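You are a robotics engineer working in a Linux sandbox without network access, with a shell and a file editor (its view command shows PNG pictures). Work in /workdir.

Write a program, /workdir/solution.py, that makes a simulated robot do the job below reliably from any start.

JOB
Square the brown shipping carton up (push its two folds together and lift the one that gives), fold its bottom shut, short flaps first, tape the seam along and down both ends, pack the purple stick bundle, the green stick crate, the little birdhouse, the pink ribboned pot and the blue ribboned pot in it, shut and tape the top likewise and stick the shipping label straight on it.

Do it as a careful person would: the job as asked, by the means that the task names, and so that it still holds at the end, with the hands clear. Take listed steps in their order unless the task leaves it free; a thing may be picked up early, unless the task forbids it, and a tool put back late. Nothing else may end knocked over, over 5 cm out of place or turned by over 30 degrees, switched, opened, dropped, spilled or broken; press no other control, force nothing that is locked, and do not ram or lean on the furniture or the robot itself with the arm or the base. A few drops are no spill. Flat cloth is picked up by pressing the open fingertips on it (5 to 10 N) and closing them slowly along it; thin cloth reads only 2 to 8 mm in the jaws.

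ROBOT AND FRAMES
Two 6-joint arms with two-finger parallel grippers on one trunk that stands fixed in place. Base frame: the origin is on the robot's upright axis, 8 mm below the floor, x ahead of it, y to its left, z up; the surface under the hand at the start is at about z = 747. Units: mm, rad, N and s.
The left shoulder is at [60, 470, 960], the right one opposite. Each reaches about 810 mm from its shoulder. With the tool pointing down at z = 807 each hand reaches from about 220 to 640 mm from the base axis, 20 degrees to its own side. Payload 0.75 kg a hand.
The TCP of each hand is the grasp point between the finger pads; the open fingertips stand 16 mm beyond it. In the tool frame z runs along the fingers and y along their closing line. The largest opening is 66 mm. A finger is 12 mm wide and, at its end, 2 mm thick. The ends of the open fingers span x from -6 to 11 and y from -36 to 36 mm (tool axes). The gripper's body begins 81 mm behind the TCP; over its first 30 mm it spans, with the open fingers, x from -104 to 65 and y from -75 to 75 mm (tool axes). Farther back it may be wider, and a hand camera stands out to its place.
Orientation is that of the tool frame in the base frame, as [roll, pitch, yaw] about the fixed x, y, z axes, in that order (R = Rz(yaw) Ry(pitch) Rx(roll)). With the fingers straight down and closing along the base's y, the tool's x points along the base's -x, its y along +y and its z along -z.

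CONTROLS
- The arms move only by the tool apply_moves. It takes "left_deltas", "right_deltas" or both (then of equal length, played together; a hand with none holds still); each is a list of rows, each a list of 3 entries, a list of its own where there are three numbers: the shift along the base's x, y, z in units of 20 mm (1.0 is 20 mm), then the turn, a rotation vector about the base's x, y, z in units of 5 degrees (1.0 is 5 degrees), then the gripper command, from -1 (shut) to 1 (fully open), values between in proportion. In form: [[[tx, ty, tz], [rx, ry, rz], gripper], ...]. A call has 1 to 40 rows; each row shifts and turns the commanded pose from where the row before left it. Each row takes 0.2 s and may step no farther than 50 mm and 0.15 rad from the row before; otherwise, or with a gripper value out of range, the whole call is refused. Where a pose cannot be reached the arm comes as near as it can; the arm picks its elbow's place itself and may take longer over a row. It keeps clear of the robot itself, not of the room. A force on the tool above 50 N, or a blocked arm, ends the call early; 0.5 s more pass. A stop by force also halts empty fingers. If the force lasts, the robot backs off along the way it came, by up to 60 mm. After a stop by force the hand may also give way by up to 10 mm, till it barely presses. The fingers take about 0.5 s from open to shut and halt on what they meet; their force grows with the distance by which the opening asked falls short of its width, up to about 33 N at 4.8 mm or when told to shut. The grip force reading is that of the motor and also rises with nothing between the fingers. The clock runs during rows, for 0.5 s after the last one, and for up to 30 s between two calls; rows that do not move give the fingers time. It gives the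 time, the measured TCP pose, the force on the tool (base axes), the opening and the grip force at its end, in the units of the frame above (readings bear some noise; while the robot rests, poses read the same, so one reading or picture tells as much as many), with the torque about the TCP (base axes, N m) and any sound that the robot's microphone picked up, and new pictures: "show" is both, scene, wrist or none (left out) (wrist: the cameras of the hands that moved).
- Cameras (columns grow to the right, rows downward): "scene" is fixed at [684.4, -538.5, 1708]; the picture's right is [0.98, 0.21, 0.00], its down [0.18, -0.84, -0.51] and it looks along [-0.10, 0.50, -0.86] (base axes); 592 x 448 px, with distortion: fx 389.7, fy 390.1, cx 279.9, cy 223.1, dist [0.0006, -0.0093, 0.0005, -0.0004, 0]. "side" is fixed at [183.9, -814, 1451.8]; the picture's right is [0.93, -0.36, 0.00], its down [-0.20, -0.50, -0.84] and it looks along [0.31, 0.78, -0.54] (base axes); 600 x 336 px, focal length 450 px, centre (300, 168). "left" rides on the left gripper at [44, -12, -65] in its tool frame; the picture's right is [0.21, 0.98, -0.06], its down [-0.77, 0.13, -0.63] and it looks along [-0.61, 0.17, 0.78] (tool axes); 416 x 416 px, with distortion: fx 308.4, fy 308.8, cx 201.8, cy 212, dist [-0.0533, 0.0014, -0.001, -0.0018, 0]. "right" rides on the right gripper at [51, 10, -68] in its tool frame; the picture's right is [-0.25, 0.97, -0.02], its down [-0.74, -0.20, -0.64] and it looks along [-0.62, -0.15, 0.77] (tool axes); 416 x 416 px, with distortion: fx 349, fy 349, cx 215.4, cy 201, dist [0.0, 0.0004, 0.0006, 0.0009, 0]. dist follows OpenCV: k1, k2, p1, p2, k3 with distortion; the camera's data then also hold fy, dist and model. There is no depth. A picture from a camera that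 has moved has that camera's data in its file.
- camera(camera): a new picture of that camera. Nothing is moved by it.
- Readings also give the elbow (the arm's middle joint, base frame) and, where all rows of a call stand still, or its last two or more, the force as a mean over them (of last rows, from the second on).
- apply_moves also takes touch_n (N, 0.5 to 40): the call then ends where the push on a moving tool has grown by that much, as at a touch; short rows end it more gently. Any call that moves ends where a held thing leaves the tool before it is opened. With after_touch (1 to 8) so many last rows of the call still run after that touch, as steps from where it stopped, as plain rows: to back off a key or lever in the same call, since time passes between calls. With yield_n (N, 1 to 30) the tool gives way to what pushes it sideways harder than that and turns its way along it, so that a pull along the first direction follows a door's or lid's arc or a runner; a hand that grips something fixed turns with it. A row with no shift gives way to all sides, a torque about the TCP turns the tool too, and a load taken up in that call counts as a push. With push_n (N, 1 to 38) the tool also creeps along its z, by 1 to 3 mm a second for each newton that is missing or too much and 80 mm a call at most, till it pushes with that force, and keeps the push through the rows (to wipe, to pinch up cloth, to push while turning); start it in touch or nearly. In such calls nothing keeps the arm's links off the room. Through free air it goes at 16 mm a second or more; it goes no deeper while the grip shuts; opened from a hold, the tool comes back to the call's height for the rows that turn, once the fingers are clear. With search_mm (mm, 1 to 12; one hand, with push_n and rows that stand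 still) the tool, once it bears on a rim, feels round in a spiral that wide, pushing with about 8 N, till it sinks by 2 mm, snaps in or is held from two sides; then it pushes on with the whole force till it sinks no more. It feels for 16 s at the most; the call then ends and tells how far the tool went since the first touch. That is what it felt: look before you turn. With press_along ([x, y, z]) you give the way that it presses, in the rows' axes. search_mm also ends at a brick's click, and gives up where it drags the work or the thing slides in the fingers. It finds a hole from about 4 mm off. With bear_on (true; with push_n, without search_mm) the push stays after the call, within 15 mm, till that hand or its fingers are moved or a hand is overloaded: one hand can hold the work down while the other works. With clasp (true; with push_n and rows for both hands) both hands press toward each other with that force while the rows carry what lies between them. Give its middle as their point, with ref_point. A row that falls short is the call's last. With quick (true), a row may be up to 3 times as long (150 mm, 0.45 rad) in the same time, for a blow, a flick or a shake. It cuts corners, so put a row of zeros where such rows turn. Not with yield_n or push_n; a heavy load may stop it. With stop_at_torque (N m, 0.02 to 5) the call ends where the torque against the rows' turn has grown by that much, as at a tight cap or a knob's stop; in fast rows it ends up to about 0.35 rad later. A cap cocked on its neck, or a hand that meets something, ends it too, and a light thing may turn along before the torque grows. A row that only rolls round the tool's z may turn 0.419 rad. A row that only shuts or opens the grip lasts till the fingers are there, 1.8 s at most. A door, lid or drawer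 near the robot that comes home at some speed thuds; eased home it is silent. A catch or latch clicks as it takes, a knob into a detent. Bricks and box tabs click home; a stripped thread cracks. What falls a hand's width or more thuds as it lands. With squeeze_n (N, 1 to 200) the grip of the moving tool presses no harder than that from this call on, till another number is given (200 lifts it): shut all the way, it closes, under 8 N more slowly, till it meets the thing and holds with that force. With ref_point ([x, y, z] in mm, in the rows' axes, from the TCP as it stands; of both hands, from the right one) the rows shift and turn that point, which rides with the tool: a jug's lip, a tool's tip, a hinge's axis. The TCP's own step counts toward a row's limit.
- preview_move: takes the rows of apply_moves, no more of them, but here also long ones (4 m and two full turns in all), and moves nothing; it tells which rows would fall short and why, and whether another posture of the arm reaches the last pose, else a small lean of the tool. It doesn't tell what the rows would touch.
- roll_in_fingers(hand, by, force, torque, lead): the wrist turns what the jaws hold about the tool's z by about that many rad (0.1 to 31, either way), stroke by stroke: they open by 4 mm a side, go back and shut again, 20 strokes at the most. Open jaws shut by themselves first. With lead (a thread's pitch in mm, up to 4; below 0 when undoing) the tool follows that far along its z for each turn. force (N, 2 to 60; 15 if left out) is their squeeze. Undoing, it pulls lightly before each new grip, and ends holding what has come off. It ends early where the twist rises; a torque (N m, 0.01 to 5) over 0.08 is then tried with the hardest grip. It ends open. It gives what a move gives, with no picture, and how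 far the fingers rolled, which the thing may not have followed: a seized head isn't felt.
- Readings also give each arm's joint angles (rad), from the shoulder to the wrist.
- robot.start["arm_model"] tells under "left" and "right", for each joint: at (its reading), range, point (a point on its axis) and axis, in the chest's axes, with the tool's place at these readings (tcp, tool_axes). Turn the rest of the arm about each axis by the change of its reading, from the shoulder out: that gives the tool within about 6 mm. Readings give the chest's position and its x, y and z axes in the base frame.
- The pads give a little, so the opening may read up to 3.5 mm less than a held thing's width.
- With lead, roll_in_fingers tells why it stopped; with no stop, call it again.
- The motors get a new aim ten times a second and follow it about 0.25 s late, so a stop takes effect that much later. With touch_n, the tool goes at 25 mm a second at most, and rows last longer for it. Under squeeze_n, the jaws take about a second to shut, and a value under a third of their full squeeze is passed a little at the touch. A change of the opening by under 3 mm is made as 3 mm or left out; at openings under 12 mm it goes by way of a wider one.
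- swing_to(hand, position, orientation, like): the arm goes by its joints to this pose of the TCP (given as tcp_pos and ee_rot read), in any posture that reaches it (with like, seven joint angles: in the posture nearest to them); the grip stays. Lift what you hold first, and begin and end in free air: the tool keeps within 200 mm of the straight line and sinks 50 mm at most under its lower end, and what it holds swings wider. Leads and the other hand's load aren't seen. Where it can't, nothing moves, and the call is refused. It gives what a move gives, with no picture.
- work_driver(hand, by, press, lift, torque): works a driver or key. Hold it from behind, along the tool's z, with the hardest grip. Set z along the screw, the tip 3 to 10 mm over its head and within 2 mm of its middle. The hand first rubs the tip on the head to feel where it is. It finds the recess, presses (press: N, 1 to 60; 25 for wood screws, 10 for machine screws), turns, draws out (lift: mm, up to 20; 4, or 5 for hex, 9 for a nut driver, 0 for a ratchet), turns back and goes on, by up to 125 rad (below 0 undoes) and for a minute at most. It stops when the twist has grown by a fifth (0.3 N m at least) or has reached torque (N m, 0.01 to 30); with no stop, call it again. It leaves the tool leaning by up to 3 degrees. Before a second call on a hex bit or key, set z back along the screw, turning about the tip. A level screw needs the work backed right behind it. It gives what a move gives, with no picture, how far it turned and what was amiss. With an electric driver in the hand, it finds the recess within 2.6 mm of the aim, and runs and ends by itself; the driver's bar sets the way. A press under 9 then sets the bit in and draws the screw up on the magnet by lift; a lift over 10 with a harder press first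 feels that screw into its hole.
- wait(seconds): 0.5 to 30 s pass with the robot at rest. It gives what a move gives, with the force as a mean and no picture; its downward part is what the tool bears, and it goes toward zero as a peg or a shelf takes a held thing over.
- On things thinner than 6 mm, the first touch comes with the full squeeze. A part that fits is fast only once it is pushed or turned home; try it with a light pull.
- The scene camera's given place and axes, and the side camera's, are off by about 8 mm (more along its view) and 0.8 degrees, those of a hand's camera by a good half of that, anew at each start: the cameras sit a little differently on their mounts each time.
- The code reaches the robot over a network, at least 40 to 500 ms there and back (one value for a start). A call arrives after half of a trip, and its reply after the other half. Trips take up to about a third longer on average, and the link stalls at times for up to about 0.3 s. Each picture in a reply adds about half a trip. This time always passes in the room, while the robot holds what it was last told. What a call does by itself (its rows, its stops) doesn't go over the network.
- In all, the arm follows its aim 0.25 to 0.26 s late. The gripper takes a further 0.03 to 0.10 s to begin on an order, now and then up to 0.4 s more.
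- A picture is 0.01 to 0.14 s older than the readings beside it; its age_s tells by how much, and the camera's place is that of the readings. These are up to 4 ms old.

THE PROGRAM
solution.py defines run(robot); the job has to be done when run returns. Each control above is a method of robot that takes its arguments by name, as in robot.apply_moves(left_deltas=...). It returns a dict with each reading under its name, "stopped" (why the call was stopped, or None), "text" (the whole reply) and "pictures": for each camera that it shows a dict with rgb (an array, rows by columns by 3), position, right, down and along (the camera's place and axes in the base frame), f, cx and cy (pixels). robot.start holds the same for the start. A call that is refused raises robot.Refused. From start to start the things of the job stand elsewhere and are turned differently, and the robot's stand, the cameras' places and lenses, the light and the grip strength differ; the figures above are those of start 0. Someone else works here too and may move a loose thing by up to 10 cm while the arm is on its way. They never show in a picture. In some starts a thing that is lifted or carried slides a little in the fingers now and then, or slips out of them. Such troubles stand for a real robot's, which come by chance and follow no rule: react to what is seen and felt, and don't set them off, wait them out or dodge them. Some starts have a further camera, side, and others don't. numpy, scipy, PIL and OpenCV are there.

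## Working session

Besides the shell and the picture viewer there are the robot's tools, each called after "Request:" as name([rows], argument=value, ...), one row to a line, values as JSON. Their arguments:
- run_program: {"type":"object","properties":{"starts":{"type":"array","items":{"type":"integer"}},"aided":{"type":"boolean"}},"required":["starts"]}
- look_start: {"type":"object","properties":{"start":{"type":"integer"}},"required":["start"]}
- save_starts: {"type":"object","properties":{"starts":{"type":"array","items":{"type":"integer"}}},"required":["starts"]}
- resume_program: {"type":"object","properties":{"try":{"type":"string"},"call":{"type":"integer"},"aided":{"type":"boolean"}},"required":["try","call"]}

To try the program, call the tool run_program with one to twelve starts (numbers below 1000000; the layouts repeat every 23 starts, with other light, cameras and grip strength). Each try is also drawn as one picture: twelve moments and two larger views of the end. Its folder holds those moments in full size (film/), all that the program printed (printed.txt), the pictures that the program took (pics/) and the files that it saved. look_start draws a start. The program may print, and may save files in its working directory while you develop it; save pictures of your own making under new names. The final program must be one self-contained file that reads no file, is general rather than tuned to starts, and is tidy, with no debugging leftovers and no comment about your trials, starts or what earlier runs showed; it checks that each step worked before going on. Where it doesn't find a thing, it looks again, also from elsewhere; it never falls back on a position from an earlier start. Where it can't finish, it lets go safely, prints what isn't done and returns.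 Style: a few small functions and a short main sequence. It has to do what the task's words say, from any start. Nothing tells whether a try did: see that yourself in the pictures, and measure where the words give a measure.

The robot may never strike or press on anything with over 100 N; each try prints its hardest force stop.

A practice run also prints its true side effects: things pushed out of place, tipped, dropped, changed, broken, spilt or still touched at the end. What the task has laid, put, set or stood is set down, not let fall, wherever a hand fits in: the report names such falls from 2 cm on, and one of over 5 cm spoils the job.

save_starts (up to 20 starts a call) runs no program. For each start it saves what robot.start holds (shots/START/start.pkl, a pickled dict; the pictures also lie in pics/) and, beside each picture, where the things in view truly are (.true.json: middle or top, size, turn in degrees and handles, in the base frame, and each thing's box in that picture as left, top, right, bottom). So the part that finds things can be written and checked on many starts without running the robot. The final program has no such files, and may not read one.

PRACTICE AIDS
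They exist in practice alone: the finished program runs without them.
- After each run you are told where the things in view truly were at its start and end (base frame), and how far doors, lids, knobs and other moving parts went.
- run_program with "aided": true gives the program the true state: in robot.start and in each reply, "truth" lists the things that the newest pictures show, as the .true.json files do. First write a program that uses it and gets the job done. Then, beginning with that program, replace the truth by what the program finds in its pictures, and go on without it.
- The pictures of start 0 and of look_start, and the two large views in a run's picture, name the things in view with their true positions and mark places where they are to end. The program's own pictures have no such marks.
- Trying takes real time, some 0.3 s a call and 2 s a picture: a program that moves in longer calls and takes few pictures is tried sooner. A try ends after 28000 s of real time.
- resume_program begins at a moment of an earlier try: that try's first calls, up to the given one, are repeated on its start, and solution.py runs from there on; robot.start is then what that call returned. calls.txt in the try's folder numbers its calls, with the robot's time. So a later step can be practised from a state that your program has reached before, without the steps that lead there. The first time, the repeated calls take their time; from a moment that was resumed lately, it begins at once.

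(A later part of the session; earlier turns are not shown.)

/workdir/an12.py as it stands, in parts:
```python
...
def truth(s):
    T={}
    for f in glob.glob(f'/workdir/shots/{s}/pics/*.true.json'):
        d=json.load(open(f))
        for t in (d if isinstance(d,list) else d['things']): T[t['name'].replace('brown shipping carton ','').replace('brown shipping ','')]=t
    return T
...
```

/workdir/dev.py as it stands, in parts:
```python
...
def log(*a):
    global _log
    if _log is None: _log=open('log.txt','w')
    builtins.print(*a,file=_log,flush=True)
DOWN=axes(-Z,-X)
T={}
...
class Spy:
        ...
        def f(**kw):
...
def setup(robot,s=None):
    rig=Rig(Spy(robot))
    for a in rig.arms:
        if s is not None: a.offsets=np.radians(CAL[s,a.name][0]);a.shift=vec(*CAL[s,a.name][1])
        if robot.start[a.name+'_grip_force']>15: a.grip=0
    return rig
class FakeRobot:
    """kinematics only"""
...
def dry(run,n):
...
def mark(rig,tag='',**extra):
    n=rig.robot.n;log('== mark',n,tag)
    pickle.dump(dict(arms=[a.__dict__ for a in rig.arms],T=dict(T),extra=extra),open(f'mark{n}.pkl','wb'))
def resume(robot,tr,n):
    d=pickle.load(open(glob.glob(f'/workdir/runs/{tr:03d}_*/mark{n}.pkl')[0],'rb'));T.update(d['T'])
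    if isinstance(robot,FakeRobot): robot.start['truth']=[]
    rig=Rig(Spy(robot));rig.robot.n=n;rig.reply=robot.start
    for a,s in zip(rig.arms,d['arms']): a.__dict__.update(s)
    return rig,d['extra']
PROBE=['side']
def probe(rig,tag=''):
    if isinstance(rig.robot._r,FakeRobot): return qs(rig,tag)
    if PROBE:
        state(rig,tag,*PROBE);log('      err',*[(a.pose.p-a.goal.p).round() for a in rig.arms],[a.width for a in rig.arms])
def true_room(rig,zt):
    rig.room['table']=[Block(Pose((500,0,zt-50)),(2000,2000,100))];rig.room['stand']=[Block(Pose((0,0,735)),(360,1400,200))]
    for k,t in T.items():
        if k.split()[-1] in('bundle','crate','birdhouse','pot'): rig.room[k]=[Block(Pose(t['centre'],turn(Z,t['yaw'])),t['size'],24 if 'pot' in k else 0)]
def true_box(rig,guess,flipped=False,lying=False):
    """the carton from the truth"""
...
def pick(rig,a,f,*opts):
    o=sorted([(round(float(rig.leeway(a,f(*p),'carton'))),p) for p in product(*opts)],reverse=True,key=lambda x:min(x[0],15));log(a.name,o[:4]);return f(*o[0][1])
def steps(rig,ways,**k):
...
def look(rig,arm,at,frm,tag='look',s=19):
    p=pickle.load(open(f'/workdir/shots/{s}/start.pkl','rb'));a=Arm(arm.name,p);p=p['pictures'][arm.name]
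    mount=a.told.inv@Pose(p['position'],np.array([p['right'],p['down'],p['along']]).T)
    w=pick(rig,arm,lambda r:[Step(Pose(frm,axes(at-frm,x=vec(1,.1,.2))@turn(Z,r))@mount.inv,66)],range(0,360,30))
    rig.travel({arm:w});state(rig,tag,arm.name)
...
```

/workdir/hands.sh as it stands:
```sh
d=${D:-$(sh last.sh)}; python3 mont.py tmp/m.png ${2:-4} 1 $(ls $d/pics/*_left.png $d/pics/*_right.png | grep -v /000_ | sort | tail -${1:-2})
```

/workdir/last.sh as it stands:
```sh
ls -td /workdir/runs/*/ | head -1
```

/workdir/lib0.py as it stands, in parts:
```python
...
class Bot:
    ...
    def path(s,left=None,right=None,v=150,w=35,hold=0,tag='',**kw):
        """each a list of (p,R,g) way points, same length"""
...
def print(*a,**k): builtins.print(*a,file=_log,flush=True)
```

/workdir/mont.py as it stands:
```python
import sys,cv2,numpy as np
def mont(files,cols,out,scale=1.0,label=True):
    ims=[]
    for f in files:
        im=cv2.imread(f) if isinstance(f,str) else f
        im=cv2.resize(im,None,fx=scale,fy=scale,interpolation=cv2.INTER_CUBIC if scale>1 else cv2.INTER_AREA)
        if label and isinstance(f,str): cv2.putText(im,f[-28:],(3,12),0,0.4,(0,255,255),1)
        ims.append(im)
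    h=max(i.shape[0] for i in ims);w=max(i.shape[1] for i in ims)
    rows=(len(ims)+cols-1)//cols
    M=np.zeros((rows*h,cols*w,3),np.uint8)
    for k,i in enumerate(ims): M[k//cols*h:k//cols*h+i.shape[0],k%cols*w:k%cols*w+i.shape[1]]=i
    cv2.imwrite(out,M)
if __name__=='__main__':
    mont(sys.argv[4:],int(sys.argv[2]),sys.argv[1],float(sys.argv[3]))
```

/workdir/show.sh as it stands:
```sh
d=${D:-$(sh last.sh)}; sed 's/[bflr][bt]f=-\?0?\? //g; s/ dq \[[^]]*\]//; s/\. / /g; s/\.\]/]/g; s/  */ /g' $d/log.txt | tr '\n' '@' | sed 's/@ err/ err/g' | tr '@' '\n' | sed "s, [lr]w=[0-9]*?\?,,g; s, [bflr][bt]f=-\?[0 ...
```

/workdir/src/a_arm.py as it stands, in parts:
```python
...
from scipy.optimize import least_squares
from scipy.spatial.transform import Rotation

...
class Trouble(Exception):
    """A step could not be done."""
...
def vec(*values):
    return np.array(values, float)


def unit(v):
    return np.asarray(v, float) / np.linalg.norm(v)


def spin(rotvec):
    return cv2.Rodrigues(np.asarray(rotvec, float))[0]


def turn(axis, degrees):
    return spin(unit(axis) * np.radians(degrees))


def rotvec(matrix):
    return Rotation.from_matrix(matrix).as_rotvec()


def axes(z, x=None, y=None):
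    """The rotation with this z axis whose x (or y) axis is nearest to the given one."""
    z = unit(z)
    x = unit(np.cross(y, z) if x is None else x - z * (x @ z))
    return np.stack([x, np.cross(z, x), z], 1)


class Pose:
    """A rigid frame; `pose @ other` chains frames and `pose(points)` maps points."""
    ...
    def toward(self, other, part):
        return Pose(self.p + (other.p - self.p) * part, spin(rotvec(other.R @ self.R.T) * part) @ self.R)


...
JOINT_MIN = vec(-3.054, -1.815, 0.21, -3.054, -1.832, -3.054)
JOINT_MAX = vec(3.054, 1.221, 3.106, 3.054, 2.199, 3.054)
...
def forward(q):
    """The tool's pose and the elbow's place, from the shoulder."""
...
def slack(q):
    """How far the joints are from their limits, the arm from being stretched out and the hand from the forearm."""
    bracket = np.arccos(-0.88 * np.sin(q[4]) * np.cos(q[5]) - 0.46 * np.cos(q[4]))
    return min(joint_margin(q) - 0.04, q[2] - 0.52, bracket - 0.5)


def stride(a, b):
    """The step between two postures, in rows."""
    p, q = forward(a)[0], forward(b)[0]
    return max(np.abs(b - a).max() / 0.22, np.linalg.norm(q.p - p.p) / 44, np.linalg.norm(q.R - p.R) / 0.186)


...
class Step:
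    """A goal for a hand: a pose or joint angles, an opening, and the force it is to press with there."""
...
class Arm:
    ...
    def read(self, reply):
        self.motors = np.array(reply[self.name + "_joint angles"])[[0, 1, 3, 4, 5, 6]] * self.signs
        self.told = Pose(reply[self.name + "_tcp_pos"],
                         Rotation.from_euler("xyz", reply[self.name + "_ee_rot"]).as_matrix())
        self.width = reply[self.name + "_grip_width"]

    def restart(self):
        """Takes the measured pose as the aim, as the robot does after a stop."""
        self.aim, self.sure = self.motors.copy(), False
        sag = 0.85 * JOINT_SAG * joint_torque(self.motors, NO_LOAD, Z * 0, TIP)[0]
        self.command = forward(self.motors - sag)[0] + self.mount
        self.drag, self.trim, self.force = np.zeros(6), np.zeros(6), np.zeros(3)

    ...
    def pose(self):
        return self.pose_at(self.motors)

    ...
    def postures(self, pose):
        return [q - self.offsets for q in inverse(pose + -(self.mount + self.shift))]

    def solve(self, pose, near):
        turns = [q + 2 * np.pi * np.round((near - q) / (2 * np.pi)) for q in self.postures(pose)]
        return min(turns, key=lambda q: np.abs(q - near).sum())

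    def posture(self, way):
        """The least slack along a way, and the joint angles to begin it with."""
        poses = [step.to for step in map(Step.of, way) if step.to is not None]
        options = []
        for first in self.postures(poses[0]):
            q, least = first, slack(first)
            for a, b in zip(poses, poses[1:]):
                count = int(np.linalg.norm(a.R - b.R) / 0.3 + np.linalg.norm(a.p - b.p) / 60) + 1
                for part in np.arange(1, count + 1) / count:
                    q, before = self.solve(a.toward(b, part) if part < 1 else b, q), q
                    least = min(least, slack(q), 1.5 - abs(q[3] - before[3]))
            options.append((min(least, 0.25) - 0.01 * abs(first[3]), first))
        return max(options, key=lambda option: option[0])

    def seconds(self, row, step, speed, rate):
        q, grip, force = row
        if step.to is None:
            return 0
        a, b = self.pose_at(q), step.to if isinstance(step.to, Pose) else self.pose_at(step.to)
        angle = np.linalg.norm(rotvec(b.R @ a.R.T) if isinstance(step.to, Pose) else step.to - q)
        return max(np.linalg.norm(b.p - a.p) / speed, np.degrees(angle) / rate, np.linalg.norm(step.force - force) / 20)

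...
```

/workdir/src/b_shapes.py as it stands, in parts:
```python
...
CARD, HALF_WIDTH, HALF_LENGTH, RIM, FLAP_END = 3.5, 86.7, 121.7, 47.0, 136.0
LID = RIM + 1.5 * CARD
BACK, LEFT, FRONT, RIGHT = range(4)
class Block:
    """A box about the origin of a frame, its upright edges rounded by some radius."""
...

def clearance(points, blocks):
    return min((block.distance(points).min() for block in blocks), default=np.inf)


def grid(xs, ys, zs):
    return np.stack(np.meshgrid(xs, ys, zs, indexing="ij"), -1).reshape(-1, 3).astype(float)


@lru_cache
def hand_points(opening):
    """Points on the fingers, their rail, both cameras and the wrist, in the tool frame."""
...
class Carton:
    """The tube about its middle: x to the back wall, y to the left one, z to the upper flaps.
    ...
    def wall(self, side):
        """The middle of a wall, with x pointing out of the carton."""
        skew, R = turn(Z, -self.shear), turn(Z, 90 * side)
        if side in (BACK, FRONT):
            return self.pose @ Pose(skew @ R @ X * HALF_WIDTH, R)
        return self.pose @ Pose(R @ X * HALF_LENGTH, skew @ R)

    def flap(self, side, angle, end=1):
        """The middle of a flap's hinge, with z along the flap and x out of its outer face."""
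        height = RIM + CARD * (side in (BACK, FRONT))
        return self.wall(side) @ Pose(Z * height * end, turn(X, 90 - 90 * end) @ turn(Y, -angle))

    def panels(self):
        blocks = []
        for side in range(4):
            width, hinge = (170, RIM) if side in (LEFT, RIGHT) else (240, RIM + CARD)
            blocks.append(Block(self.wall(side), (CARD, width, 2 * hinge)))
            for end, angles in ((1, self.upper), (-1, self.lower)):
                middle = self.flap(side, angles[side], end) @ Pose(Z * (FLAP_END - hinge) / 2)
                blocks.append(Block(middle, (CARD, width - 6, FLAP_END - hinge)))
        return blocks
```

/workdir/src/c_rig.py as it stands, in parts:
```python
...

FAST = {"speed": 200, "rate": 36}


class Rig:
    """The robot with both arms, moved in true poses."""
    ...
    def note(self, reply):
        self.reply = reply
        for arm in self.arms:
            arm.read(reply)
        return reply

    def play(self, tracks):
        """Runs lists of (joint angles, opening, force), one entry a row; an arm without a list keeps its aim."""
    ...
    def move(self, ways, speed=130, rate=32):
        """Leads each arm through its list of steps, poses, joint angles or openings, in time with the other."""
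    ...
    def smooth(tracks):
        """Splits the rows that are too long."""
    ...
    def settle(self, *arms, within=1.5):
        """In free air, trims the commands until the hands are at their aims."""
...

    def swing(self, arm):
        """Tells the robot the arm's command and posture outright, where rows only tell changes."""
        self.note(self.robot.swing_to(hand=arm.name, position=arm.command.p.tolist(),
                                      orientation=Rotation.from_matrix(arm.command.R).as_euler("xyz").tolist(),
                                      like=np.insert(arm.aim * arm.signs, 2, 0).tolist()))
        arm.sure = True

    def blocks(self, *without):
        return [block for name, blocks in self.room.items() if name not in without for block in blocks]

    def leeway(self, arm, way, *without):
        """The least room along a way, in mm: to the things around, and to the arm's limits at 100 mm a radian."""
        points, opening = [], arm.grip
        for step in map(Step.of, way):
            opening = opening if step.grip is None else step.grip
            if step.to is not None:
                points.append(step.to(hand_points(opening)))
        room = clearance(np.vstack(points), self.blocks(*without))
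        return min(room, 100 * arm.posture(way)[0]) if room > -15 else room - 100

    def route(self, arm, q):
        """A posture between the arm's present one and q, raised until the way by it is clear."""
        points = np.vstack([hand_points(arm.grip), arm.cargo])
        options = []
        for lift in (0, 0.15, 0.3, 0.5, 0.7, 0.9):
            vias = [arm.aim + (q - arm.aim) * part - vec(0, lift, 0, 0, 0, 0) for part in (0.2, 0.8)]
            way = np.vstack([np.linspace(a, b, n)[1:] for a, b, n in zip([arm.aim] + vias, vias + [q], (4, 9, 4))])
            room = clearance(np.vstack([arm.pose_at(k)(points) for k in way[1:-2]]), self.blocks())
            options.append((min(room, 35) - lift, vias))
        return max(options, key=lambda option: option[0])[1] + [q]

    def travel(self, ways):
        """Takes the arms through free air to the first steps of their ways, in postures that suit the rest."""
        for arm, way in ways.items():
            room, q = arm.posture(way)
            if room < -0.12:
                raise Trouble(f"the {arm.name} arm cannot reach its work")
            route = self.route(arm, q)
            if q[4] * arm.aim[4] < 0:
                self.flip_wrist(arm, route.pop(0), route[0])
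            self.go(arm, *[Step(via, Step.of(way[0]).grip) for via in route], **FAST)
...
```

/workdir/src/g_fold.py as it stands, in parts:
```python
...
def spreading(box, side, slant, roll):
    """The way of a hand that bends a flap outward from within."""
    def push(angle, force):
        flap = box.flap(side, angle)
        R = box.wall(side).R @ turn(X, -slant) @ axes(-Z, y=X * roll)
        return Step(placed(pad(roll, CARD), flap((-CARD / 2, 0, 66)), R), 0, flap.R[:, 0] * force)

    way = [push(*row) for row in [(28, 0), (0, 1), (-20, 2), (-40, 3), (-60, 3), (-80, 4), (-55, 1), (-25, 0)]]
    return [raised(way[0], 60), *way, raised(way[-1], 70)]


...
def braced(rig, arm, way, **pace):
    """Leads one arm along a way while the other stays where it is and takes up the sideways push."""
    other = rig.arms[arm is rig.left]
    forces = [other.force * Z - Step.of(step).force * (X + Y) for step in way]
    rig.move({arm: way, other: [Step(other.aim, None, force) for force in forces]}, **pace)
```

View /workdir/tmp/m.png

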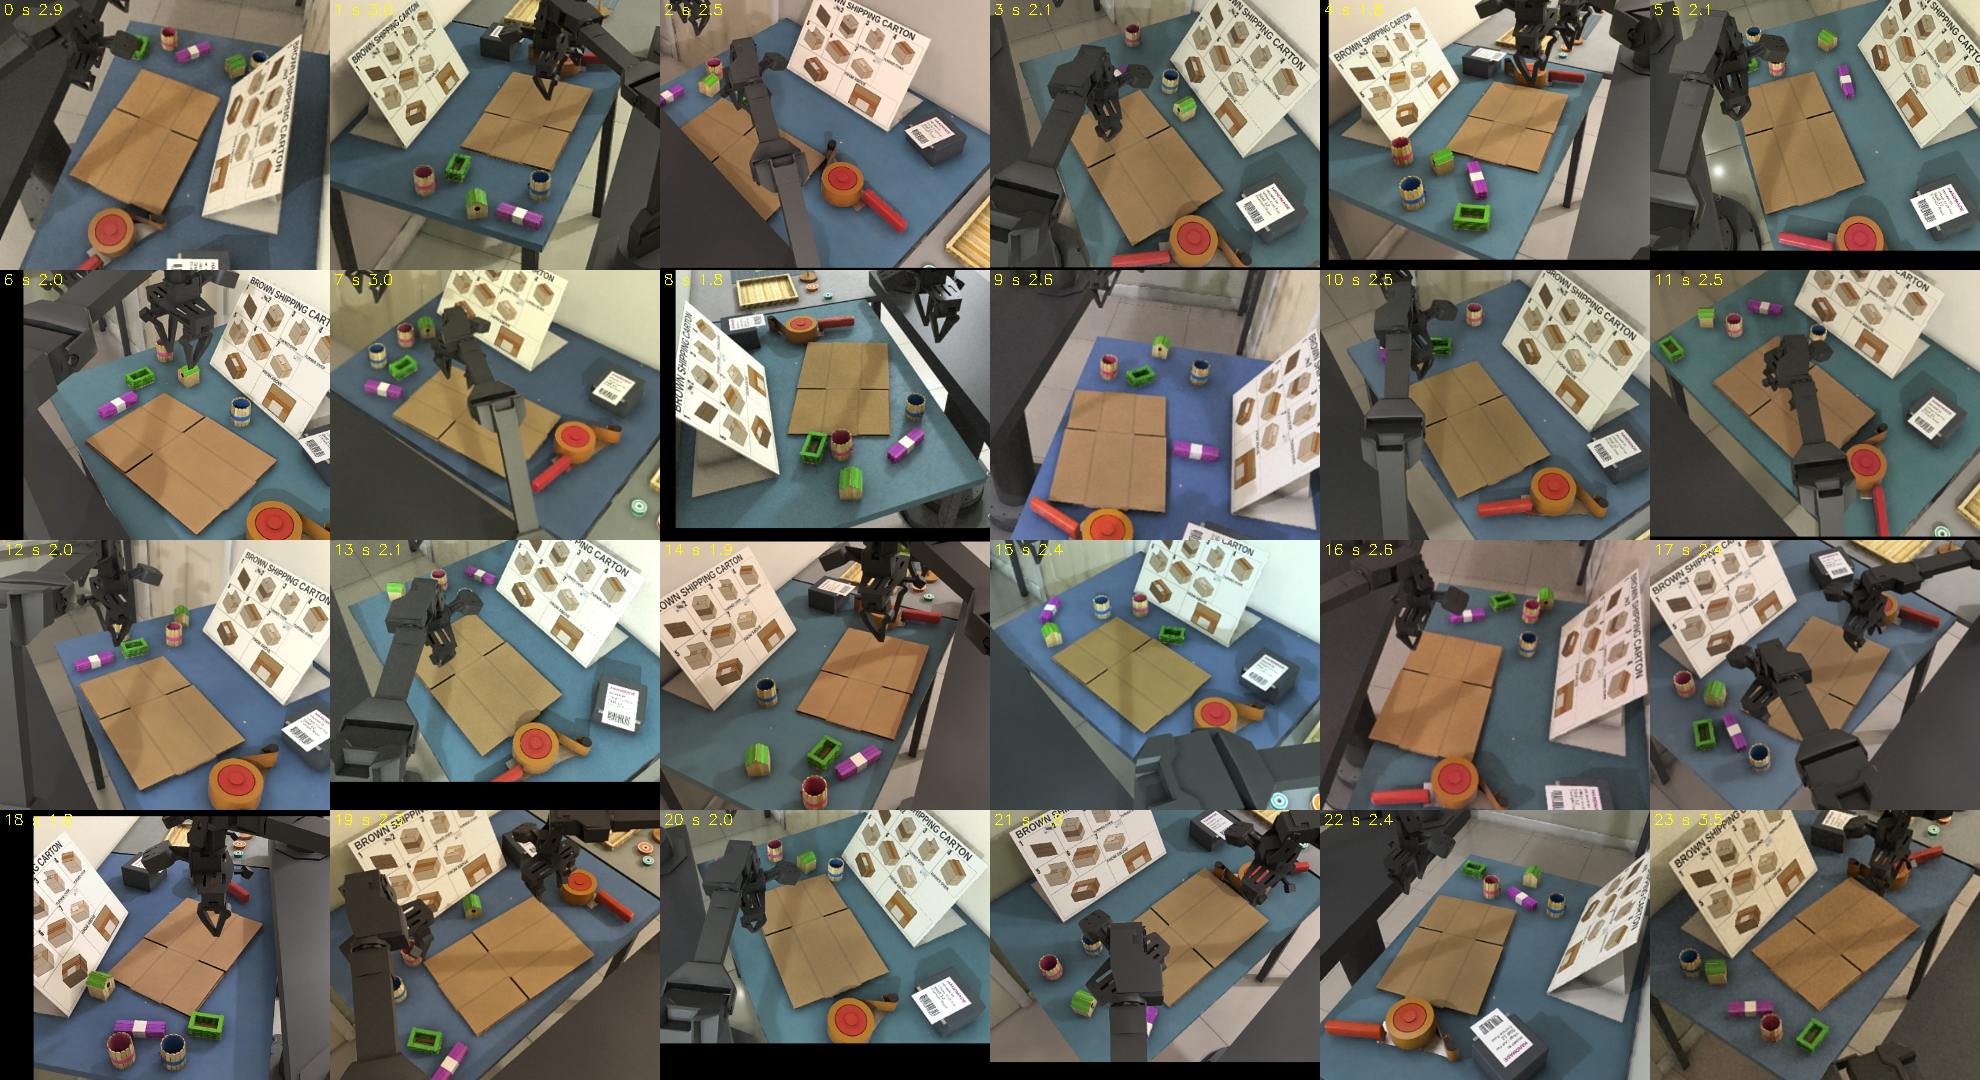

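```bash
cd /workdir && cp -r src tmp/src_old && cp dev.py tmp/dev_old.py && python3 - <<'E'
s=open('src/a_arm.py').read()
s=s.replace("from scipy.spatial.transform","from scipy.spatial import cKDTree\nfrom scipy.spatial.transform")
a=s.index('def spin(');b=s.index('def turn(')
a=s.index('    def posture(self, way):');b=s.index('    def seconds(')
s=s[:a]+'''    def trace(self, way):
        """The least slack along a way in the better posture, with the joint angles and openings that it passes."""
        steps, opening = [], self.grip
        for step in map(Step.of, way):
            opening = opening if step.grip is None else step.grip
            steps.append((steps[-1][0] if step.to is None else step.to, opening))
        options = []
        for first in self.postures(steps[0][0]):
            rows, least = [(first, steps[0][1])], slack(first)
            for (a, _), (b, opening) in zip(steps, steps[1:]):
                count = int(np.linalg.norm(a.R - b.R) / 0.3 + np.linalg.norm(a.p - b.p) / 25) + 1
                for part in np.arange(1, count + 1) / count if least > -0.5 else ():
                    q = self.solve(a.toward(b, part), rows[-1][0])
                    least = min(least, slack(q), 1.2 - abs(q[3] - rows[-1][0][3]))
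                    rows.append((q, opening))
            options.append((min(least, 0.3) - 0.01 * abs(first[3]), rows))
        return max(options, key=lambda option: option[0])

    def body(self, q, opening):
        """Points on the forearm, the hand and what it holds."""
        tool, elbow = forward(q + self.offsets)
        forearm = Pose(elbow, spin(Z * q[0]) @ spin(Y * (q[1] + q[2])))
        held = self.width if opening == 0 == self.grip else 0
        points = [forearm(FOREARM_POINTS), tool(hand_points(round(max(opening, held)))), tool(self.cargo)]
        return np.vstack(points) + self.mount + self.shift

'''+s[b:]
s=s.replace('''def rotvec(matrix):
    return Rotation.from_matrix(matrix).as_rotvec()''','''def rotvec(matrix):
    return cv2.Rodrigues(matrix)[0][:, 0]''')
open('src/a_arm.py','w').write(s)

s=open('src/b_shapes.py').read()
a=s.index('def clearance(');b=s.index('def grid(')
s=s[:a]+'''class Cloud:
    """A body that is known by points on it."""

    def __init__(self, points):
        self.tree = cKDTree(points)

    def distance(self, points):
        return self.tree.query(points, distance_upper_bound=70)[0] - 20


def clearance(points, blocks):
    """The least distance of each set of points from the blocks."""
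    return np.min([block.distance(points).min(-1) for block in blocks], 0)


'''+s[b:]
s=s.replace('''@lru_cache
def hand_points''','''FOREARM_POINTS = grid((-25, 25), (-30, 30), np.linspace(30, 300, 8))


@lru_cache
def hand_points''')
open('src/b_shapes.py','w').write(s)

s=open('src/c_rig.py').read()
a=s.index('    def swing(self, arm):')
s=s[:a]+'''    def swing(self, arm):
        """Tells the robot the arm's command and posture outright, where rows only tell changes."""
        try:
            self.note(self.robot.swing_to(hand=arm.name, position=arm.command.p.tolist(),
                                          orientation=Rotation.from_matrix(arm.command.R).as_euler("xyz").tolist(),
                                          like=np.insert(arm.aim * arm.signs, 2, 0).tolist()))
        except self.robot.Refused as refusal:
            arm.restart()
            raise Trouble(str(refusal))
        arm.sure = True

    def other(self, arm):
        return self.arms[arm is self.left]

    def blocks(self, arm, without=()):
        """What is in an arm's way."""
        other = self.other(arm)
        room = {**self.room, "other arm": [Cloud(other.body(other.aim, other.grip))]}
        return [block for name, blocks in room.items() if name not in without for block in blocks]

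    @staticmethod
    def leeway(arm, way, blocks, needed=-15):
        """The least room along a way, in mm: to the blocks, and to the arm's limits at 100 mm a radian."""
        least, rows = arm.trace(way)
        if 100 * least < needed:
            return 100 * least - 100
        return min(100 * least, clearance(np.vstack([arm.body(*row) for row in rows]), blocks))

    def choose(self, arm, ways, without=(), enough=15, least=-8):
        """The first of the ways with enough leeway, else the one with the most."""
        blocks, best = self.blocks(arm, without), None
        for way in ways:
            leeway = self.leeway(arm, way, blocks, least)
            if leeway > least:
                least, best = leeway, way
            if leeway >= enough:
                break
        if best is None:
            raise Trouble(f"the {arm.name} arm has no room for its work")
        return best

    def route(self, arm, goal, opening):
        """Postures that lead the arm through free air to a goal."""
        blocks, chance = self.blocks(arm), np.random.default_rng(0)
        parts = np.linspace(0, 1, 8 + int(2 * stride(arm.aim, goal)))[:, None]
        bulges = np.hstack([np.interp(parts, (0, 0.1, 0.5, 0.9, 1), row) for row in np.eye(5)[1:4]])
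        line = arm.aim + (goal - arm.aim) * np.interp(parts, (0, 0.1, 0.9, 1), (0, 0.04, 0.96, 1))
        best, detour, route = -np.inf, np.zeros((3, 6)), line
        for trial in range(150):
            bends = -vec(0, 0.1, 0, 0, 0, 0) * trial + np.zeros((3, 1))
            if trial > 6:
                bends = 0.9 * detour + chance.normal(0, chance.uniform(0.03, 0.3), (3, 6)) * (1, 1, 1, 1, 0, 1)
            way = np.clip(line + bulges @ bends, np.minimum(JOINT_MIN + 0.1, line), np.maximum(JOINT_MAX - 0.1, line))
            points = np.array([arm.body(q, opening) for q in way])
            room = np.minimum(clearance(points, blocks), [100 * slack(q) + 30 for q in way])
            wanted = np.min([room[k] - 3 + 0.2 * np.abs(points - points[k]).max((1, 2)) for k in (0, -1)], 0)
            spare = (room - np.minimum(wanted, 30)).min()
            if spare > best:
                best, detour, route = spare, bends, way
            if best >= -trial / 10:
                return route
        if best < -22:
            raise Trouble(f"the {arm.name} arm finds no free way")
        return route

    def travel(self, ways):
        """Takes the arms through free air to the first steps of their ways, in postures that suit the rest."""
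        for arm, way in ways.items():
            goal, opening = arm.trace(way)[1][0]
            route = list(self.route(arm, goal, max(opening, arm.grip)))
            if goal[4] * arm.aim[4] < 0:
                route = self.flip_wrist(arm, route)
            self.play(self.smooth({arm: [arm.row] + [(q, opening, Z * 0) for q in route]}))
            if not arm.sure or np.abs(arm.motors - goal).max() > 0.5:
                self.swing(arm)
        self.settle(*ways)

    def flip_wrist(self, arm, route):
        """Follows a route until the wrist is bent the other way; rows cannot lead it through straight."""
        bends = np.array(route)[:, 4] * np.sign(arm.aim[4])
        before, after = max((bends > 0.15).sum(), 1), min((bends > -0.15).sum(), len(route) - 1)
        self.play(self.smooth({arm: [arm.row] + [(q, arm.grip, Z * 0) for q in route[:before]]}))
        arm.aim, arm.command = route[after], forward(route[after])[0] + arm.mount
        self.swing(arm)
        return route[after:]
'''
s=s.replace('FAST = {"speed": 200, "rate": 36}\n\n\n','')
open('src/c_rig.py','w').write(s)
s=open('src/g_fold.py').read()
s=s.replace("rig.arms[arm is rig.left]","rig.other(arm)")
open('src/g_fold.py','w').write(s)
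s=open('dev.py').read()
s=s.replace("rig.leeway(a,f(*p),'carton')","rig.leeway(a,f(*p),rig.blocks(a,('carton',)))")
open('dev.py','w').write(s)
E
cat > an15.py <<'E'
from dev import *
SPEC=dict(bundle=((112,30,24),0,20),crate=((74,48,32),0,24),house=((46,50,62),0,42),pot=((50,50,61),24,46))
def hand(kind,u,v,yaw,tilt):
    size,r,h=SPEC[kind];return Pose((u,v,7+h),turn(Z,yaw)@turn(Y,tilt)@DOWN)(hand_points(size[1]+12))
for ang in((0,0,0,0),(0,-38,0,-38),(-38,0,-38,0),(-38,)*4):
    P=Carton(Pose((0,0,52)),0,ang,(90,)*4).panels();P=[p for i,p in enumerate(P) if i%3<2];print(ang)
    for u in(0,20,40):
        print(' u',u,*[f"{k}{t} "+str([int(clearance(np.array([hand(k,u,v,y,tt*s) for y in (range(0,360,15) if k=='pot' else range(0,360,90)) for tt in t for s in(1,-1)]),P).max()) for v in(0,30,55,80)]) for k in('bundle','crate','pot') for t in((0,15,30),(45,))])
E
python3 an15.py | sed 's/(0, 15, 30)//g; s/(45,)/45/g; s/,//g'
```

```text
(0 0 0 0)
 u 0 bundle [8 8 8 8] bundle45 [3 8 8 8] crate [8 8 8 8] crate45 [3 8 8 8] pot [8 8 8 8] pot45 [3 8 8 8]
 u 20 bundle [7 7 7 7] bundle45 [6 7 7 7] crate [9 9 7 7] crate45 [6 7 7 7] pot [9 9 7 7] pot45 [6 7 7 7]
 u 40 bundle [9 9 7 -1] bundle45 [8 8 7 -1] crate [9 9 7 0] crate45 [8 8 7 0] pot [9 9 8 0] pot45 [8 8 7 1]
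(0 -38 0 -38)
 u 0 bundle [8 8 8 8] bundle45 [1 8 8 8] crate [8 8 8 8] crate45 [0 8 8 8] pot [8 8 8 8] pot45 [6 8 8 8]
 u 20 bundle [7 7 7 7] bundle45 [6 7 7 7] crate [9 9 7 7] crate45 [6 7 7 7] pot [9 9 7 7] pot45 [6 7 7 7]
 u 40 bundle [9 9 0 -1] bundle45 [8 8 1 -1] crate [9 9 0 0] crate45 [8 8 2 0] pot [9 9 8 1] pot45 [8 8 1 1]
(-38 0 -38 0)
 u 0 bundle [9 10 8 8] bundle45 [3 8 8 8] crate [9 12 9 8] crate45 [3 8 8 8] pot [23 24 21 13] pot45 [5 8 8 8]
 u 20 bundle [17 13 7 3] bundle45 [6 6 6 0] crate [17 13 7 0] crate45 [6 6 6 1] pot [24 24 12 11] pot45 [0 2 5 10]
 u 40 bundle [21 13 7 -1] bundle45 [0 0 0 -1] crate [21 13 7 0] crate45 [0 0 0 0] pot [21 20 11 0] pot45 [8 12 12 4]
(-38 -38 -38 -38)
 u 0 bundle [10 10 8 8] bundle45 [1 8 8 8] crate [12 12 9 9] crate45 [0 8 8 8] pot [26 26 21 21] pot45 [6 8 8 8]
 u 20 bundle [17 13 3 3] bundle45 [6 6 1 0] crate [17 14 0 0] crate45 [6 6 2 1] pot [24 24 15 11] pot45 [4 10 10 10]
 u 40 bundle [21 13 1 -1] bundle45 [0 0 0 -1] crate [21 13 0 0] crate45 [0 0 0 0] pot [21 20 16 1] pot45 [12 12 12 4]
```

```bash
cd /workdir && python3 - <<'E'
s=open('src/b_shapes.py').read()
s+='''
    def lining(self):
        """The walls and upper flaps, thickened outward, for work inside the carton."""
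        return [Block(frame @ Pose((40 - CARD / 2, 0, middle)), (80, 240 - 70 * (side % 2), height)) for side in range(4)
                for frame, middle, height in ((self.wall(side), 0, 100), (self.flap(side, self.upper[side]), 44, 88))]
'''
open('src/b_shapes.py','w').write(s)
s=open('an15.py').read()
s=s.replace(".panels();P=[p for i,p in enumerate(P) if i%3<2]",".lining()")
open('an15.py','w').write(s)
E
python3 an15.py | sed 's/(0, 15, 30)//g; s/(45,)/45/g; s/,//g'
```

```text
(0 0 0 0)
 u 0 bundle [8 8 8 8] bundle45 [-31 -16 8 8] crate [8 8 8 8] crate45 [-31 -16 8 8] pot [8 8 8 8] pot45 [-20 -16 8 8]
 u 20 bundle [-5 -5 -11 -11] bundle45 [-22 -16 -11 -11] crate [-5 -5 -11 -11] crate45 [-20 -16 -11 -11] pot [3 3 3 3] pot45 [-20 -11 3 3]
 u 40 bundle [-5 -5 -11 -20] bundle45 [-25 -25 -25 -25] crate [-3 -3 -11 -23] crate45 [-25 -25 -25 -25] pot [5 5 5 0] pot45 [-17 -11 1 1]
(0 -38 0 -38)
 u 0 bundle [8 8 8 8] bundle45 [-9 8 8 8] crate [8 8 8 8] crate45 [-6 8 8 8] pot [8 8 8 8] pot45 [6 8 8 8]
 u 20 bundle [-5 -5 -5 -11] bundle45 [-11 -11 -11 -11] crate [-5 -5 -5 -11] crate45 [-11 -11 -11 -11] pot [3 3 3 3] pot45 [3 3 3 3]
 u 40 bundle [-5 -5 -11 -22] bundle45 [-25 -25 -25 -25] crate [-3 -3 -11 -20] crate45 [-25 -25 -25 -25] pot [5 5 5 1] pot45 [1 1 1 1]
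(-38 0 -38 0)
 u 0 bundle [9 10 8 8] bundle45 [-33 -16 8 8] crate [9 12 9 8] crate45 [-32 -16 8 8] pot [23 24 21 13] pot45 [-20 -15 8 8]
 u 20 bundle [17 13 -4 -4] bundle45 [-18 -16 -11 -11] crate [18 13 -3 -7] crate45 [-16 -16 -11 -11] pot [25 25 12 11] pot45 [-3 -3 5 10]
 u 40 bundle [21 13 -11 -19] bundle45 [-7 -7 -11 -27] crate [21 13 -11 -19] crate45 [-5 -5 -11 -25] pot [21 20 11 0] pot45 [8 12 12 4]
(-38 -38 -38 -38)
 u 0 bundle [10 10 8 8] bundle45 [-9 8 8 8] crate [12 12 9 9] crate45 [-6 8 8 8] pot [26 26 21 21] pot45 [6 8 8 8]
 u 20 bundle [17 13 -3 -4] bundle45 [-11 -11 -11 -11] crate [18 14 -1 -6] crate45 [-11 -11 -11 -11] pot [25 25 15 11] pot45 [4 10 10 10]
 u 40 bundle [21 13 -6 -19] bundle45 [-7 -7 -11 -27] crate [21 13 -5 -18] crate45 [-5 -5 -11 -25] pot [21 20 16 1] pot45 [12 12 12 4]
```

```bash
cd /workdir && python3 - <<'E'
s=open('src/b_shapes.py').read()
a=s.index('    def panels(');b=s.index('    def lining')
s=s[:a]+'''    def bulk(self):
        """The carton as one solid, and the flaps that stand out from it."""
        top, foot = (max(LID, RIM + 89 * np.cos(np.radians(angles)).max()) for angles in (self.upper, self.lower))
        skew = 2 * HALF_WIDTH * abs(np.sin(np.radians(self.shear)))
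        size = (2 * HALF_WIDTH + CARD, 2 * HALF_LENGTH + CARD + skew, top + foot)
        return [Block(self.pose @ Pose(Z * (top - foot) / 2), size)] + [
            Block(self.flap(side, angle) @ Pose((-15, 0, 44)), (34, 240 - 70 * (side % 2), 88))
            for side, angle in enumerate(self.upper) if angle < 0]

'''+s[b:]
open('src/b_shapes.py','w').write(s)
s=open('dev.py').read().replace('.panels()','.bulk()')
s=s.replace("w=pick(rig,arm,lambda r:[Step(Pose(frm,axes(at-frm,x=vec(1,.1,.2))@turn(Z,r))@mount.inv,66)],range(0,360,30))","w=rig.choose(arm,([Step(Pose(frm,axes(at-frm,x=vec(1,.1,.2))@turn(Z,r))@mount.inv,66)] for r in range(0,360,30)))")
open('dev.py','w').write(s)
s=open('src/g_fold.py').read().replace("[(28, 0), (0, 1)","[(box.upper[side] + 16, 0), (0, 1)")
open('src/g_fold.py','w').write(s)
E
cat > solution.py <<'E'
import sys; sys.path.insert(0,'/workdir')
from dev import *
PROBE[:]=['side','scene']
@halting
def run(robot):
    rig,e=resume(robot,61,317);L,R=rig.arms;zt=735;true_room(rig,zt);up=e['box'];rig.room['carton']=up.bulk()
    rig.room['board']=[Block(Pose((781,-28,868),turn(Z,4)@turn(Y,20)),(30,420,300))];rig.room['feeder']=[Block(Pose((698,-330,773),turn(Z,-9)),(120,110,76))]
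    for sides in((LEFT,RIGHT),(BACK,FRONT)):
        w={a:rig.choose(a,(spreading(up,s,*p) for p in product((30,35) if s%2==0 else (0,15,-15,30,-30),(1,-1))),('carton','other arm')) for a,s in zip(rig.arms,sides)}
        t=time.time();rig.travel(w);log(time.time()-t);rig.move({a:x[1:7] for a,x in w.items()},speed=60);probe(rig,'out');rig.move({a:x[7:] for a,x in w.items()});up=true_box(rig,up,True)
    c=vec(*T['shipping label']['centre']);look(rig,R,c,c+vec(-130,0,120));look(rig,R,c,c+vec(-140,-110,40));log(T['shipping label'],T['label feeder'])
    c=vec(*T['little birdhouse']['centre']);look(rig,L,c,c+vec(-30,130,110));log(T['little birdhouse']);look(rig,R,c,c+vec(-50,-130,110));mark(rig,box=up)
if __name__=='__main__': dry(run,19)
E
python3 solution.py | cut -c1-100
```

```text
0.08104062080383301
   q out [-58.  23.  97.   2.  61. -97.] [32. 40. 67.  1. 72. -6.]
0.11104440689086914
   q out [-41.  41.  71.  -9.  41.  17.] [  42.   17.  113.   39.   53. -109.]
## 327 look [467, 11, 788] -54.0 90 ? bbf=90? fbf=90? lbf=90? rbf=90? btf=1? ftf=-1? ltf=-1? rtf=12?
## 330 look [467, 11, 788] -54.0 90 ? bbf=90? fbf=90? lbf=90? rbf=90? btf=1? ftf=-1? ltf=-1? rtf=12?
{'name': 'shipping label', 'centre': [673.0, -326.0, 811.0], 'size': [76.0, 114.0, 0.0], 'yaw': -99.
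## 333 look [467, 11, 788] -54.0 90 ? bbf=90? fbf=90? lbf=90? rbf=90? btf=1? ftf=-1? ltf=-1? rtf=12?
{'name': 'little birdhouse', 'centre': [620.0, -34.0, 766.0], 'size': [50.0, 46.0, 62.0], 'yaw': -11
HALT Trouble('the right arm has no room for its work') [16, 12, 127, 106]
```

Request:
resume_program(try="061_start19", call=317, aided=true)

```text
start 19: the program ran to its end; ended at 377 s after 40 calls; force stops 0; side effects: pc carton front top is still touched; pc gun is still touched; picture: runs/063_start19/film.png
truly, at the start (base frame, mm): brown shipping carton middle [426.0, 81.0, 737.0], turned -95.0 degrees; purple stick bundle middle [285.0, 307.0, 747.0], turned -72.0 degrees; brown shipping carton inside top [381.0, 85.0, 824.0], turned -95.0 degrees; green stick crate middle [371.0, 316.0, 751.0], turned -141.0 degrees; little birdhouse middle [620.0, -34.0, 766.0], turned -118.0 degrees; pink ribboned pot middle [599.0, 199.0, 766.0], turned 133.0 degrees; blue ribboned pot middle [535.0, 296.0, 766.0], turned -168.0 degrees; shipping label middle [673.0, -326.0, 811.0], turned -99.0 degrees; brown shipping carton back wall middle [411.0, -88.0, 747.0], turned to 178.0 degrees (shut 90.0, open 0.0); brown shipping carton back bottom flap middle [318.0, -80.0, 747.0], turned to 0.0 degrees (shut 90.0, open 0.0); brown shipping carton back top flap middle [505.0, -96.0, 747.0], turned to 0.0 degrees (shut 90.0, open 0.0); red tape gun middle [426.0, -342.0, 764.0], turned 0.0 degrees; brown shipping carton front bottom flap middle [332.0, 89.0, 737.0], turned to 0.0 degrees (shut 90.0, open 0.0); brown shipping carton front top flap middle [519.0, 74.0, 737.0], turned to 0.0 degrees (shut 90.0, open 0.0); brown shipping carton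 left wall middle [428.0, 116.0, 744.0], turned to 2.0 degrees (shut 90.0, open 0.0); brown shipping carton left bottom flap middle [339.0, 124.0, 744.0], turned to 0.0 degrees (shut 90.0, open 0.0)
truly, at the end (base frame, mm): brown shipping carton middle [413.0, -18.0, 779.0], turned -51.0 degrees; purple stick bundle middle [285.0, 307.0, 747.0], turned -72.0 degrees; brown shipping carton inside top [338.0, -80.0, 788.0], turned -51.0 degrees; green stick crate middle [371.0, 316.0, 751.0], turned -141.0 degrees; little birdhouse middle [620.0, -34.0, 766.0], turned -118.0 degrees; pink ribboned pot middle [599.0, 199.0, 766.0], turned 133.0 degrees; blue ribboned pot middle [535.0, 296.0, 766.0], turned -168.0 degrees; shipping label middle [673.0, -326.0, 811.0], turned -99.0 degrees; label feeder middle [698.0, -330.0, 773.0], turned -99.0 degrees; brown shipping carton front top flap middle [467.0, 26.0, 828.0], turned to -47.8 degrees (shut 90.0, open 0.0); red tape gun middle [426.0, -351.0, 766.0], turned 3.0 degrees; carton leaflet middle [781.0, -28.0, 868.0], turned -86.0 degrees; brown shipping carton right top flap middle [485.0, -153.0, 893.0], turned to -39.3 degrees (shut 90.0, open 0.0); brown shipping carton right wall middle [434.0, -160.0, 826.0], turned to 89.1 degrees (shut 90.0, open 0.0); brown shipping carton front bottom flap middle [363.0, -59.0, 760.0], turned to 90.1 degrees (shut 90.0, open 0.0); brown shipping carton right bottom flap middle [387.0, -143.0, 787.0], turned to 89.8 degrees (shut 90.0, open 0.0)
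truly, parts that move: brown shipping carton back wall turns from 90 (shut) to 0 (open) degrees: 178 at the start, 90.9 to 178 on the way, 90.9 at the end; brown shipping carton back bottom flap turns from 90 (shut) to 0 (open) degrees: 0 at the start, 0 to 90.1 on the way, 90.1 at the end; brown shipping carton back top flap turns from 90 (shut) to 0 (open) degrees: 0 at the start, -82.1 to 1.1 on the way, -40.3 at the end; brown shipping carton front bottom flap turns from 90 (shut) to 0 (open) degrees: 0 at the start, 0 to 90.1 on the way, 90.1 at the end; brown shipping carton front top flap turns from 90 (shut) to 0 (open) degrees: 0 at the start, -84.9 to 0 on the way, -47.8 at the end; brown shipping carton left wall turns from 90 (shut) to 0 (open) degrees: 2 at the start, 2 to 89.1 on the way, 89.1 at the end; brown shipping carton left bottom flap turns from 90 (shut) to 0 (open) degrees: 0 at the start, 0 to 89.9 on the way, 89.9 at the end; brown shipping carton left top flap turns from 90 (shut) to 0 (open) degrees: -0.7 at the start, -77.2 to -0.7 on the way, -37.4 at the end
```

```bash
cd /workdir && sh show.sh | sed 's/ [bflr]bf=90?\?//g' | cut -c1-400; sh hands.sh 4 4
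```

```text
9.156065225601196
## 325 out [465, 15, 788] -53.0 90 ltf=-77 rtf=-80 bw=91? err [ 1 -0 2] [-2 3 -1] [0.0, 0.0]
 box moved [-1.7 2.4 0.8] res 1.0 yaw 37 [396.3 -39 787 ] shear -1 [ -1.3 -37.5 1.1 -39.4]
10.365270853042603
## 336 out [462, 11, 788] -55.0 90 btf=-82 ftf=-85 ltf=-38 rtf=-39? bw=91 err [-7 -7 0] [2 3 1] [0.0, 0.0]
 box moved [-3.9 0.6 -1.7] res 1.0 yaw 35 [392.4 -38.4 787 ] shear -1 [-41.9 -37.4 -40.3 -39.3]
## 341 look [463, 13, 788] -55.0 90 btf=-40 ftf=-42 ltf=-37 rtf=-39 bw=91?
## 349 look [463, 13, 788] -55.0 90 btf=-40 ftf=-42 ltf=-37 rtf=-39 bw=91?
{'name': 'shipping label', 'centre': [673.0, -326.0, 811.0], 'size': [76.0, 114.0, 0.0], 'yaw': -99.0, 'tilt': 0, 'foot_top_z': [810.0, 811.0], 'n': 349} {'name': 'label feeder', 'centre': [
## 357 look [413, -18, 779] -51.0 57 btf=-40? ftf=-48 ltf=-37? rtf=-39 bw=91?
{'name': 'little birdhouse', 'centre': [620.0, -34.0, 766.0], 'size': [50.0, 46.0, 62.0], 'yaw': -118.0, 'tilt': 0, 'foot_top_z': [735.0, 797.0], 'n': 357}
HALT Trouble('the right arm has no room for its work') [16, 12, 127, 106]
```

View /workdir/tmp/m.png

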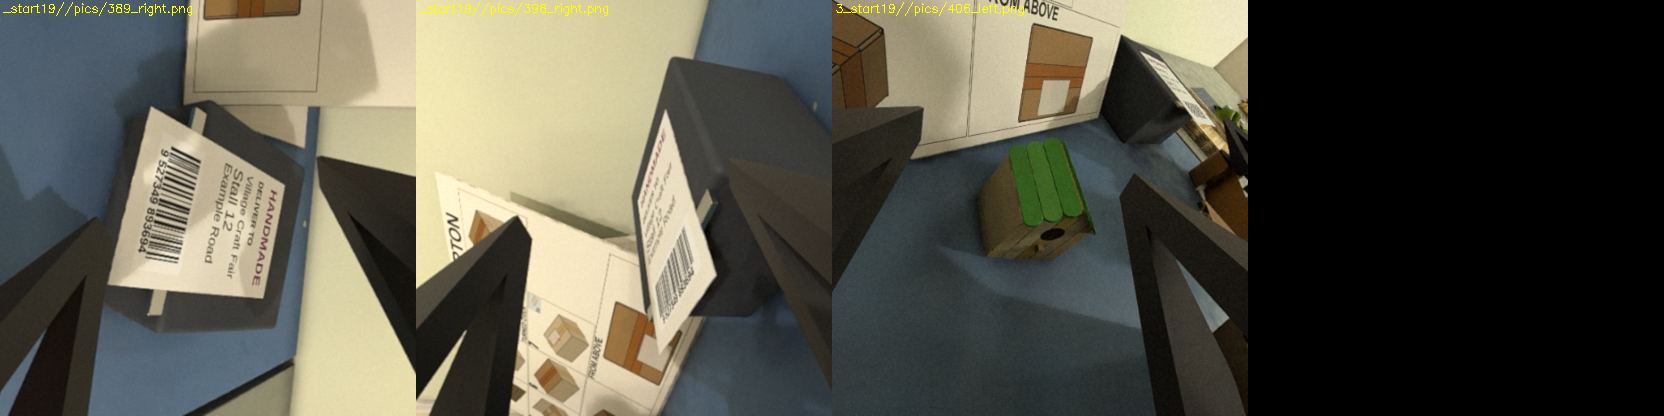

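```bash
cd /workdir && cat > src/i_pack.py <<'E'


# ---------------------------------------------------------------- packing

Kind = namedtuple("Kind", "size radius hold_height symmetry")
Berth = namedtuple("Berth", "arm tilt pose room points")
GOODS = {"purple stick bundle": Kind((112, 30, 24), 0, 21, 180), "green stick crate": Kind((74, 48, 32), 0, 27, 180),
         "little birdhouse": Kind((50, 46, 62), 0, 42, 90), "pink ribboned pot": Kind((50, 50, 61), 24, 48, 20),
         "blue ribboned pot": Kind((50, 50, 61), 24, 48, 20)}
FLOOR = -RIM + CARD / 2


def solid(kind, foot):
    return Block(foot @ Pose(Z * kind.size[2] / 2), kind.size, kind.radius)


def holding(kind, tilt):
    return Pose(Z * (kind.hold_height - abs(tilt) / 7), turn(Y, tilt) @ DOWN)


def fetching(kind, foot, tilt):
    """The ways of a hand down to a good, from each side that is alike."""
    for angle in range(0, 360, kind.symmetry):
        grip = foot @ Pose(R=turn(Z, angle)) @ holding(kind, tilt)
        yield [Step(grip @ Pose(-Z * 55) + Z * 25, OPEN), grip]


def berths(rig, box, name, foot, gone):
    """Where in the carton a good could be set down, by which arm and with which tilt of the hand."""
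    kind, found = GOODS[name], []
    spots = grid(np.linspace(-48, 48, 9), np.linspace(-84, 84, 15), (FLOOR,))
    outline = grid((-0.5, 0, 0.5), (-0.5, 0, 0.5), (0.25,)) * kind.size
    if kind.radius:
        outline[:, :2] *= 25 / np.maximum(np.linalg.norm(outline[:, :2], axis=1, keepdims=True), 25)
    lining = box.but(pose=Pose()).lining()
    for arm, tilt in product(rig.arms, (0, 15, -15, 30, -30, 42, -42, 52, -52)):
        blocks = rig.blocks(arm, (name, "other arm", *gone))
        leeway = max(rig.leeway(arm, way, blocks) for way in fetching(kind, foot, tilt)) + 7
        hand = holding(kind, tilt)(hand_points(kind.size[1] + 12))
        for yaw in range(0, 360, 15) if leeway > 2 else ():
            R = turn(Z, yaw)
            points = spots[:, None] + np.vstack([outline, hand]) @ R.T
            room = np.minimum(clearance(points, lining), leeway)
            for k in np.flatnonzero(room > 2):
                above = box.pose @ Pose(spots[k], R) @ holding(kind, tilt) + Z * 100
                reach = 100 * max(map(slack, arm.postures(above))) + 5
                found.append(Berth(arm, tilt, Pose(spots[k], R), min(room[k], reach), points[k]))
    return found


def arranged(options, placed_last, gap, chance):
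    """A berth for each good in turn such that all keep this gap, or None."""
    left = {}
    for name, spots in options.items():
        room = clearance(np.array([spot.points for spot in spots]), placed_last) if placed_last else [gap] * len(spots)
        left[name] = [spot for spot, space in zip(spots, room) if min(space, spot.room) >= gap]
        if not left[name]:
            return None
    if not left:
        return {}
    name = next(iter(left))
    spots = left.pop(name)
    for k in chance.permutation(len(spots))[:3 + len(left)]:
        rest = arranged(left, [solid(GOODS[name], spots[k].pose)], gap, chance)
        if rest is not None:
            return {name: spots[k], **rest}
    return None


def stowage(rig, box, goods, packed):
    """The roomiest berths for the goods beside those that are packed."""
    names = list(goods)
    options = {name: berths(rig, box, name, goods[name], names[:k]) for k, name in enumerate(names)}
    for gap in np.arange(12, 1, -0.5) if all(options.values()) else ():
        plan = arranged(options, packed, gap, np.random.default_rng(int(2 * gap)))
        if plan:
            log('stowage',gap,[(b.arm.name[0],b.tilt,b.pose.p[:2],round(b.pose.yaw)) for b in plan.values()])
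            return plan
    raise Trouble("the goods find no room in the carton")


def stowing(box, kind, berth):
    """The way of a hand that sets a good down in the carton and leaves."""
    down = box.pose @ berth.pose @ holding(kind, berth.tilt)
    above = down + Z * 185 + 40 * unit((berth.arm.mount - down.p) * (X + Y))
    opening = kind.size[1] + 12
    return [above, down + Z * 100, down + Z * 15, Step(down + -Z, None, -2 * Z), None, Step(down, opening), None, None,
            down + Z * 100, above]
E
cat >> dev.py <<'E'
def fresh(rig,n):
    rig.robot.n=n
    if not isinstance(rig.robot._r,FakeRobot):
        for a in rig.arms: a.read(rig.robot.start);a.restart();a.grip=0 if rig.robot.start[a.name+'_grip_force']>15 else a.width
def full_room(rig,s,zt):
    import an12
    t=an12.truth(s);true_room(rig,zt);b=an12.blocks(t)
    rig.room['gun']=[b[k] for k in('roll','handle','nose') if k in b]
    if s==19: rig.room['board']=[Block(Pose((781,-28,868),turn(Z,4)@turn(Y,20)),(30,420,300))];rig.room['feeder']=[Block(Pose((698,-330,773),turn(Z,-9)),(120,110,76))]
def foot(t): return Pose((*t['centre'][:2],t['foot_top_z'][0]),turn(Z,t['yaw']))
E
cat > an16.py <<'E'
from dev import *
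import an12,dev
dev.log=print
for s in map(int,sys.argv[1:]):
    T.clear();rig=setup(FakeRobot(s));goods={k:foot(T[k]) for k in GOODS};zt=goods['little birdhouse'].p[2];full_room(rig,s,zt)
    box=Carton(Pose((395,-40-50*(s in(6,8,9,12)),zt+52),turn(Z,35)),0,(-39,)*4,(90,)*4);rig.room['carton']=box.bulk();t=time.time();print(s,end=' ')
    try: stowage(rig,box,goods,[])
    except Trouble as e: print(e,[(len(o),round(max([b.room for b in o],default=0))) for o in[berths(rig,box,k,goods[k],list(goods)[:i]) for i,k in enumerate(goods)]])
    print('   ',round(time.time()-t))
E
export OMP_NUM_THREADS=1 OPENBLAS_NUM_THREADS=1; python3 an16.py 19 0 1 3 4 5 6 > tmp/o1 & python3 an16.py 7 8 9 11 12 15 17 > tmp/o2; wait; cat tmp/o1 tmp/o2 | sed 's/array//g; s/[.,]//g; s/  */ /g' | paste - -
```

```text
Traceback (most recent call last):
Traceback (most recent call last):
  File "/workdir/an16.py", line 1, in <module>
    from dev import *
  File "/workdir/dev.py", line 3, in <module>
    for _f in sorted(glob.glob('/workdir/src/*.py')): exec(compile(open(_f).read(),_f,'exec'))
                                                      ~~~~^^^^^^^^^^^^^^^^^^^^^^^^^^^^^^^^^^^^
  File "/workdir/src/i_pack.py", line 5, in <module>
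    Kind = namedtuple("Kind", "size radius hold_height symmetry")
           ^^^^^^^^^^
NameError: name 'namedtuple' is not defined
  File "/workdir/an16.py", line 1, in <module>
    from dev import *
  File "/workdir/dev.py", line 3, in <module>
    for _f in sorted(glob.glob('/workdir/src/*.py')): exec(compile(open(_f).read(),_f,'exec'))
                                                      ~~~~^^^^^^^^^^^^^^^^^^^^^^^^^^^^^^^^^^^^
  File "/workdir/src/i_pack.py", line 5, in <module>
    Kind = namedtuple("Kind", "size radius hold_height symmetry")
           ^^^^^^^^^^
NameError: name 'namedtuple' is not defined
```

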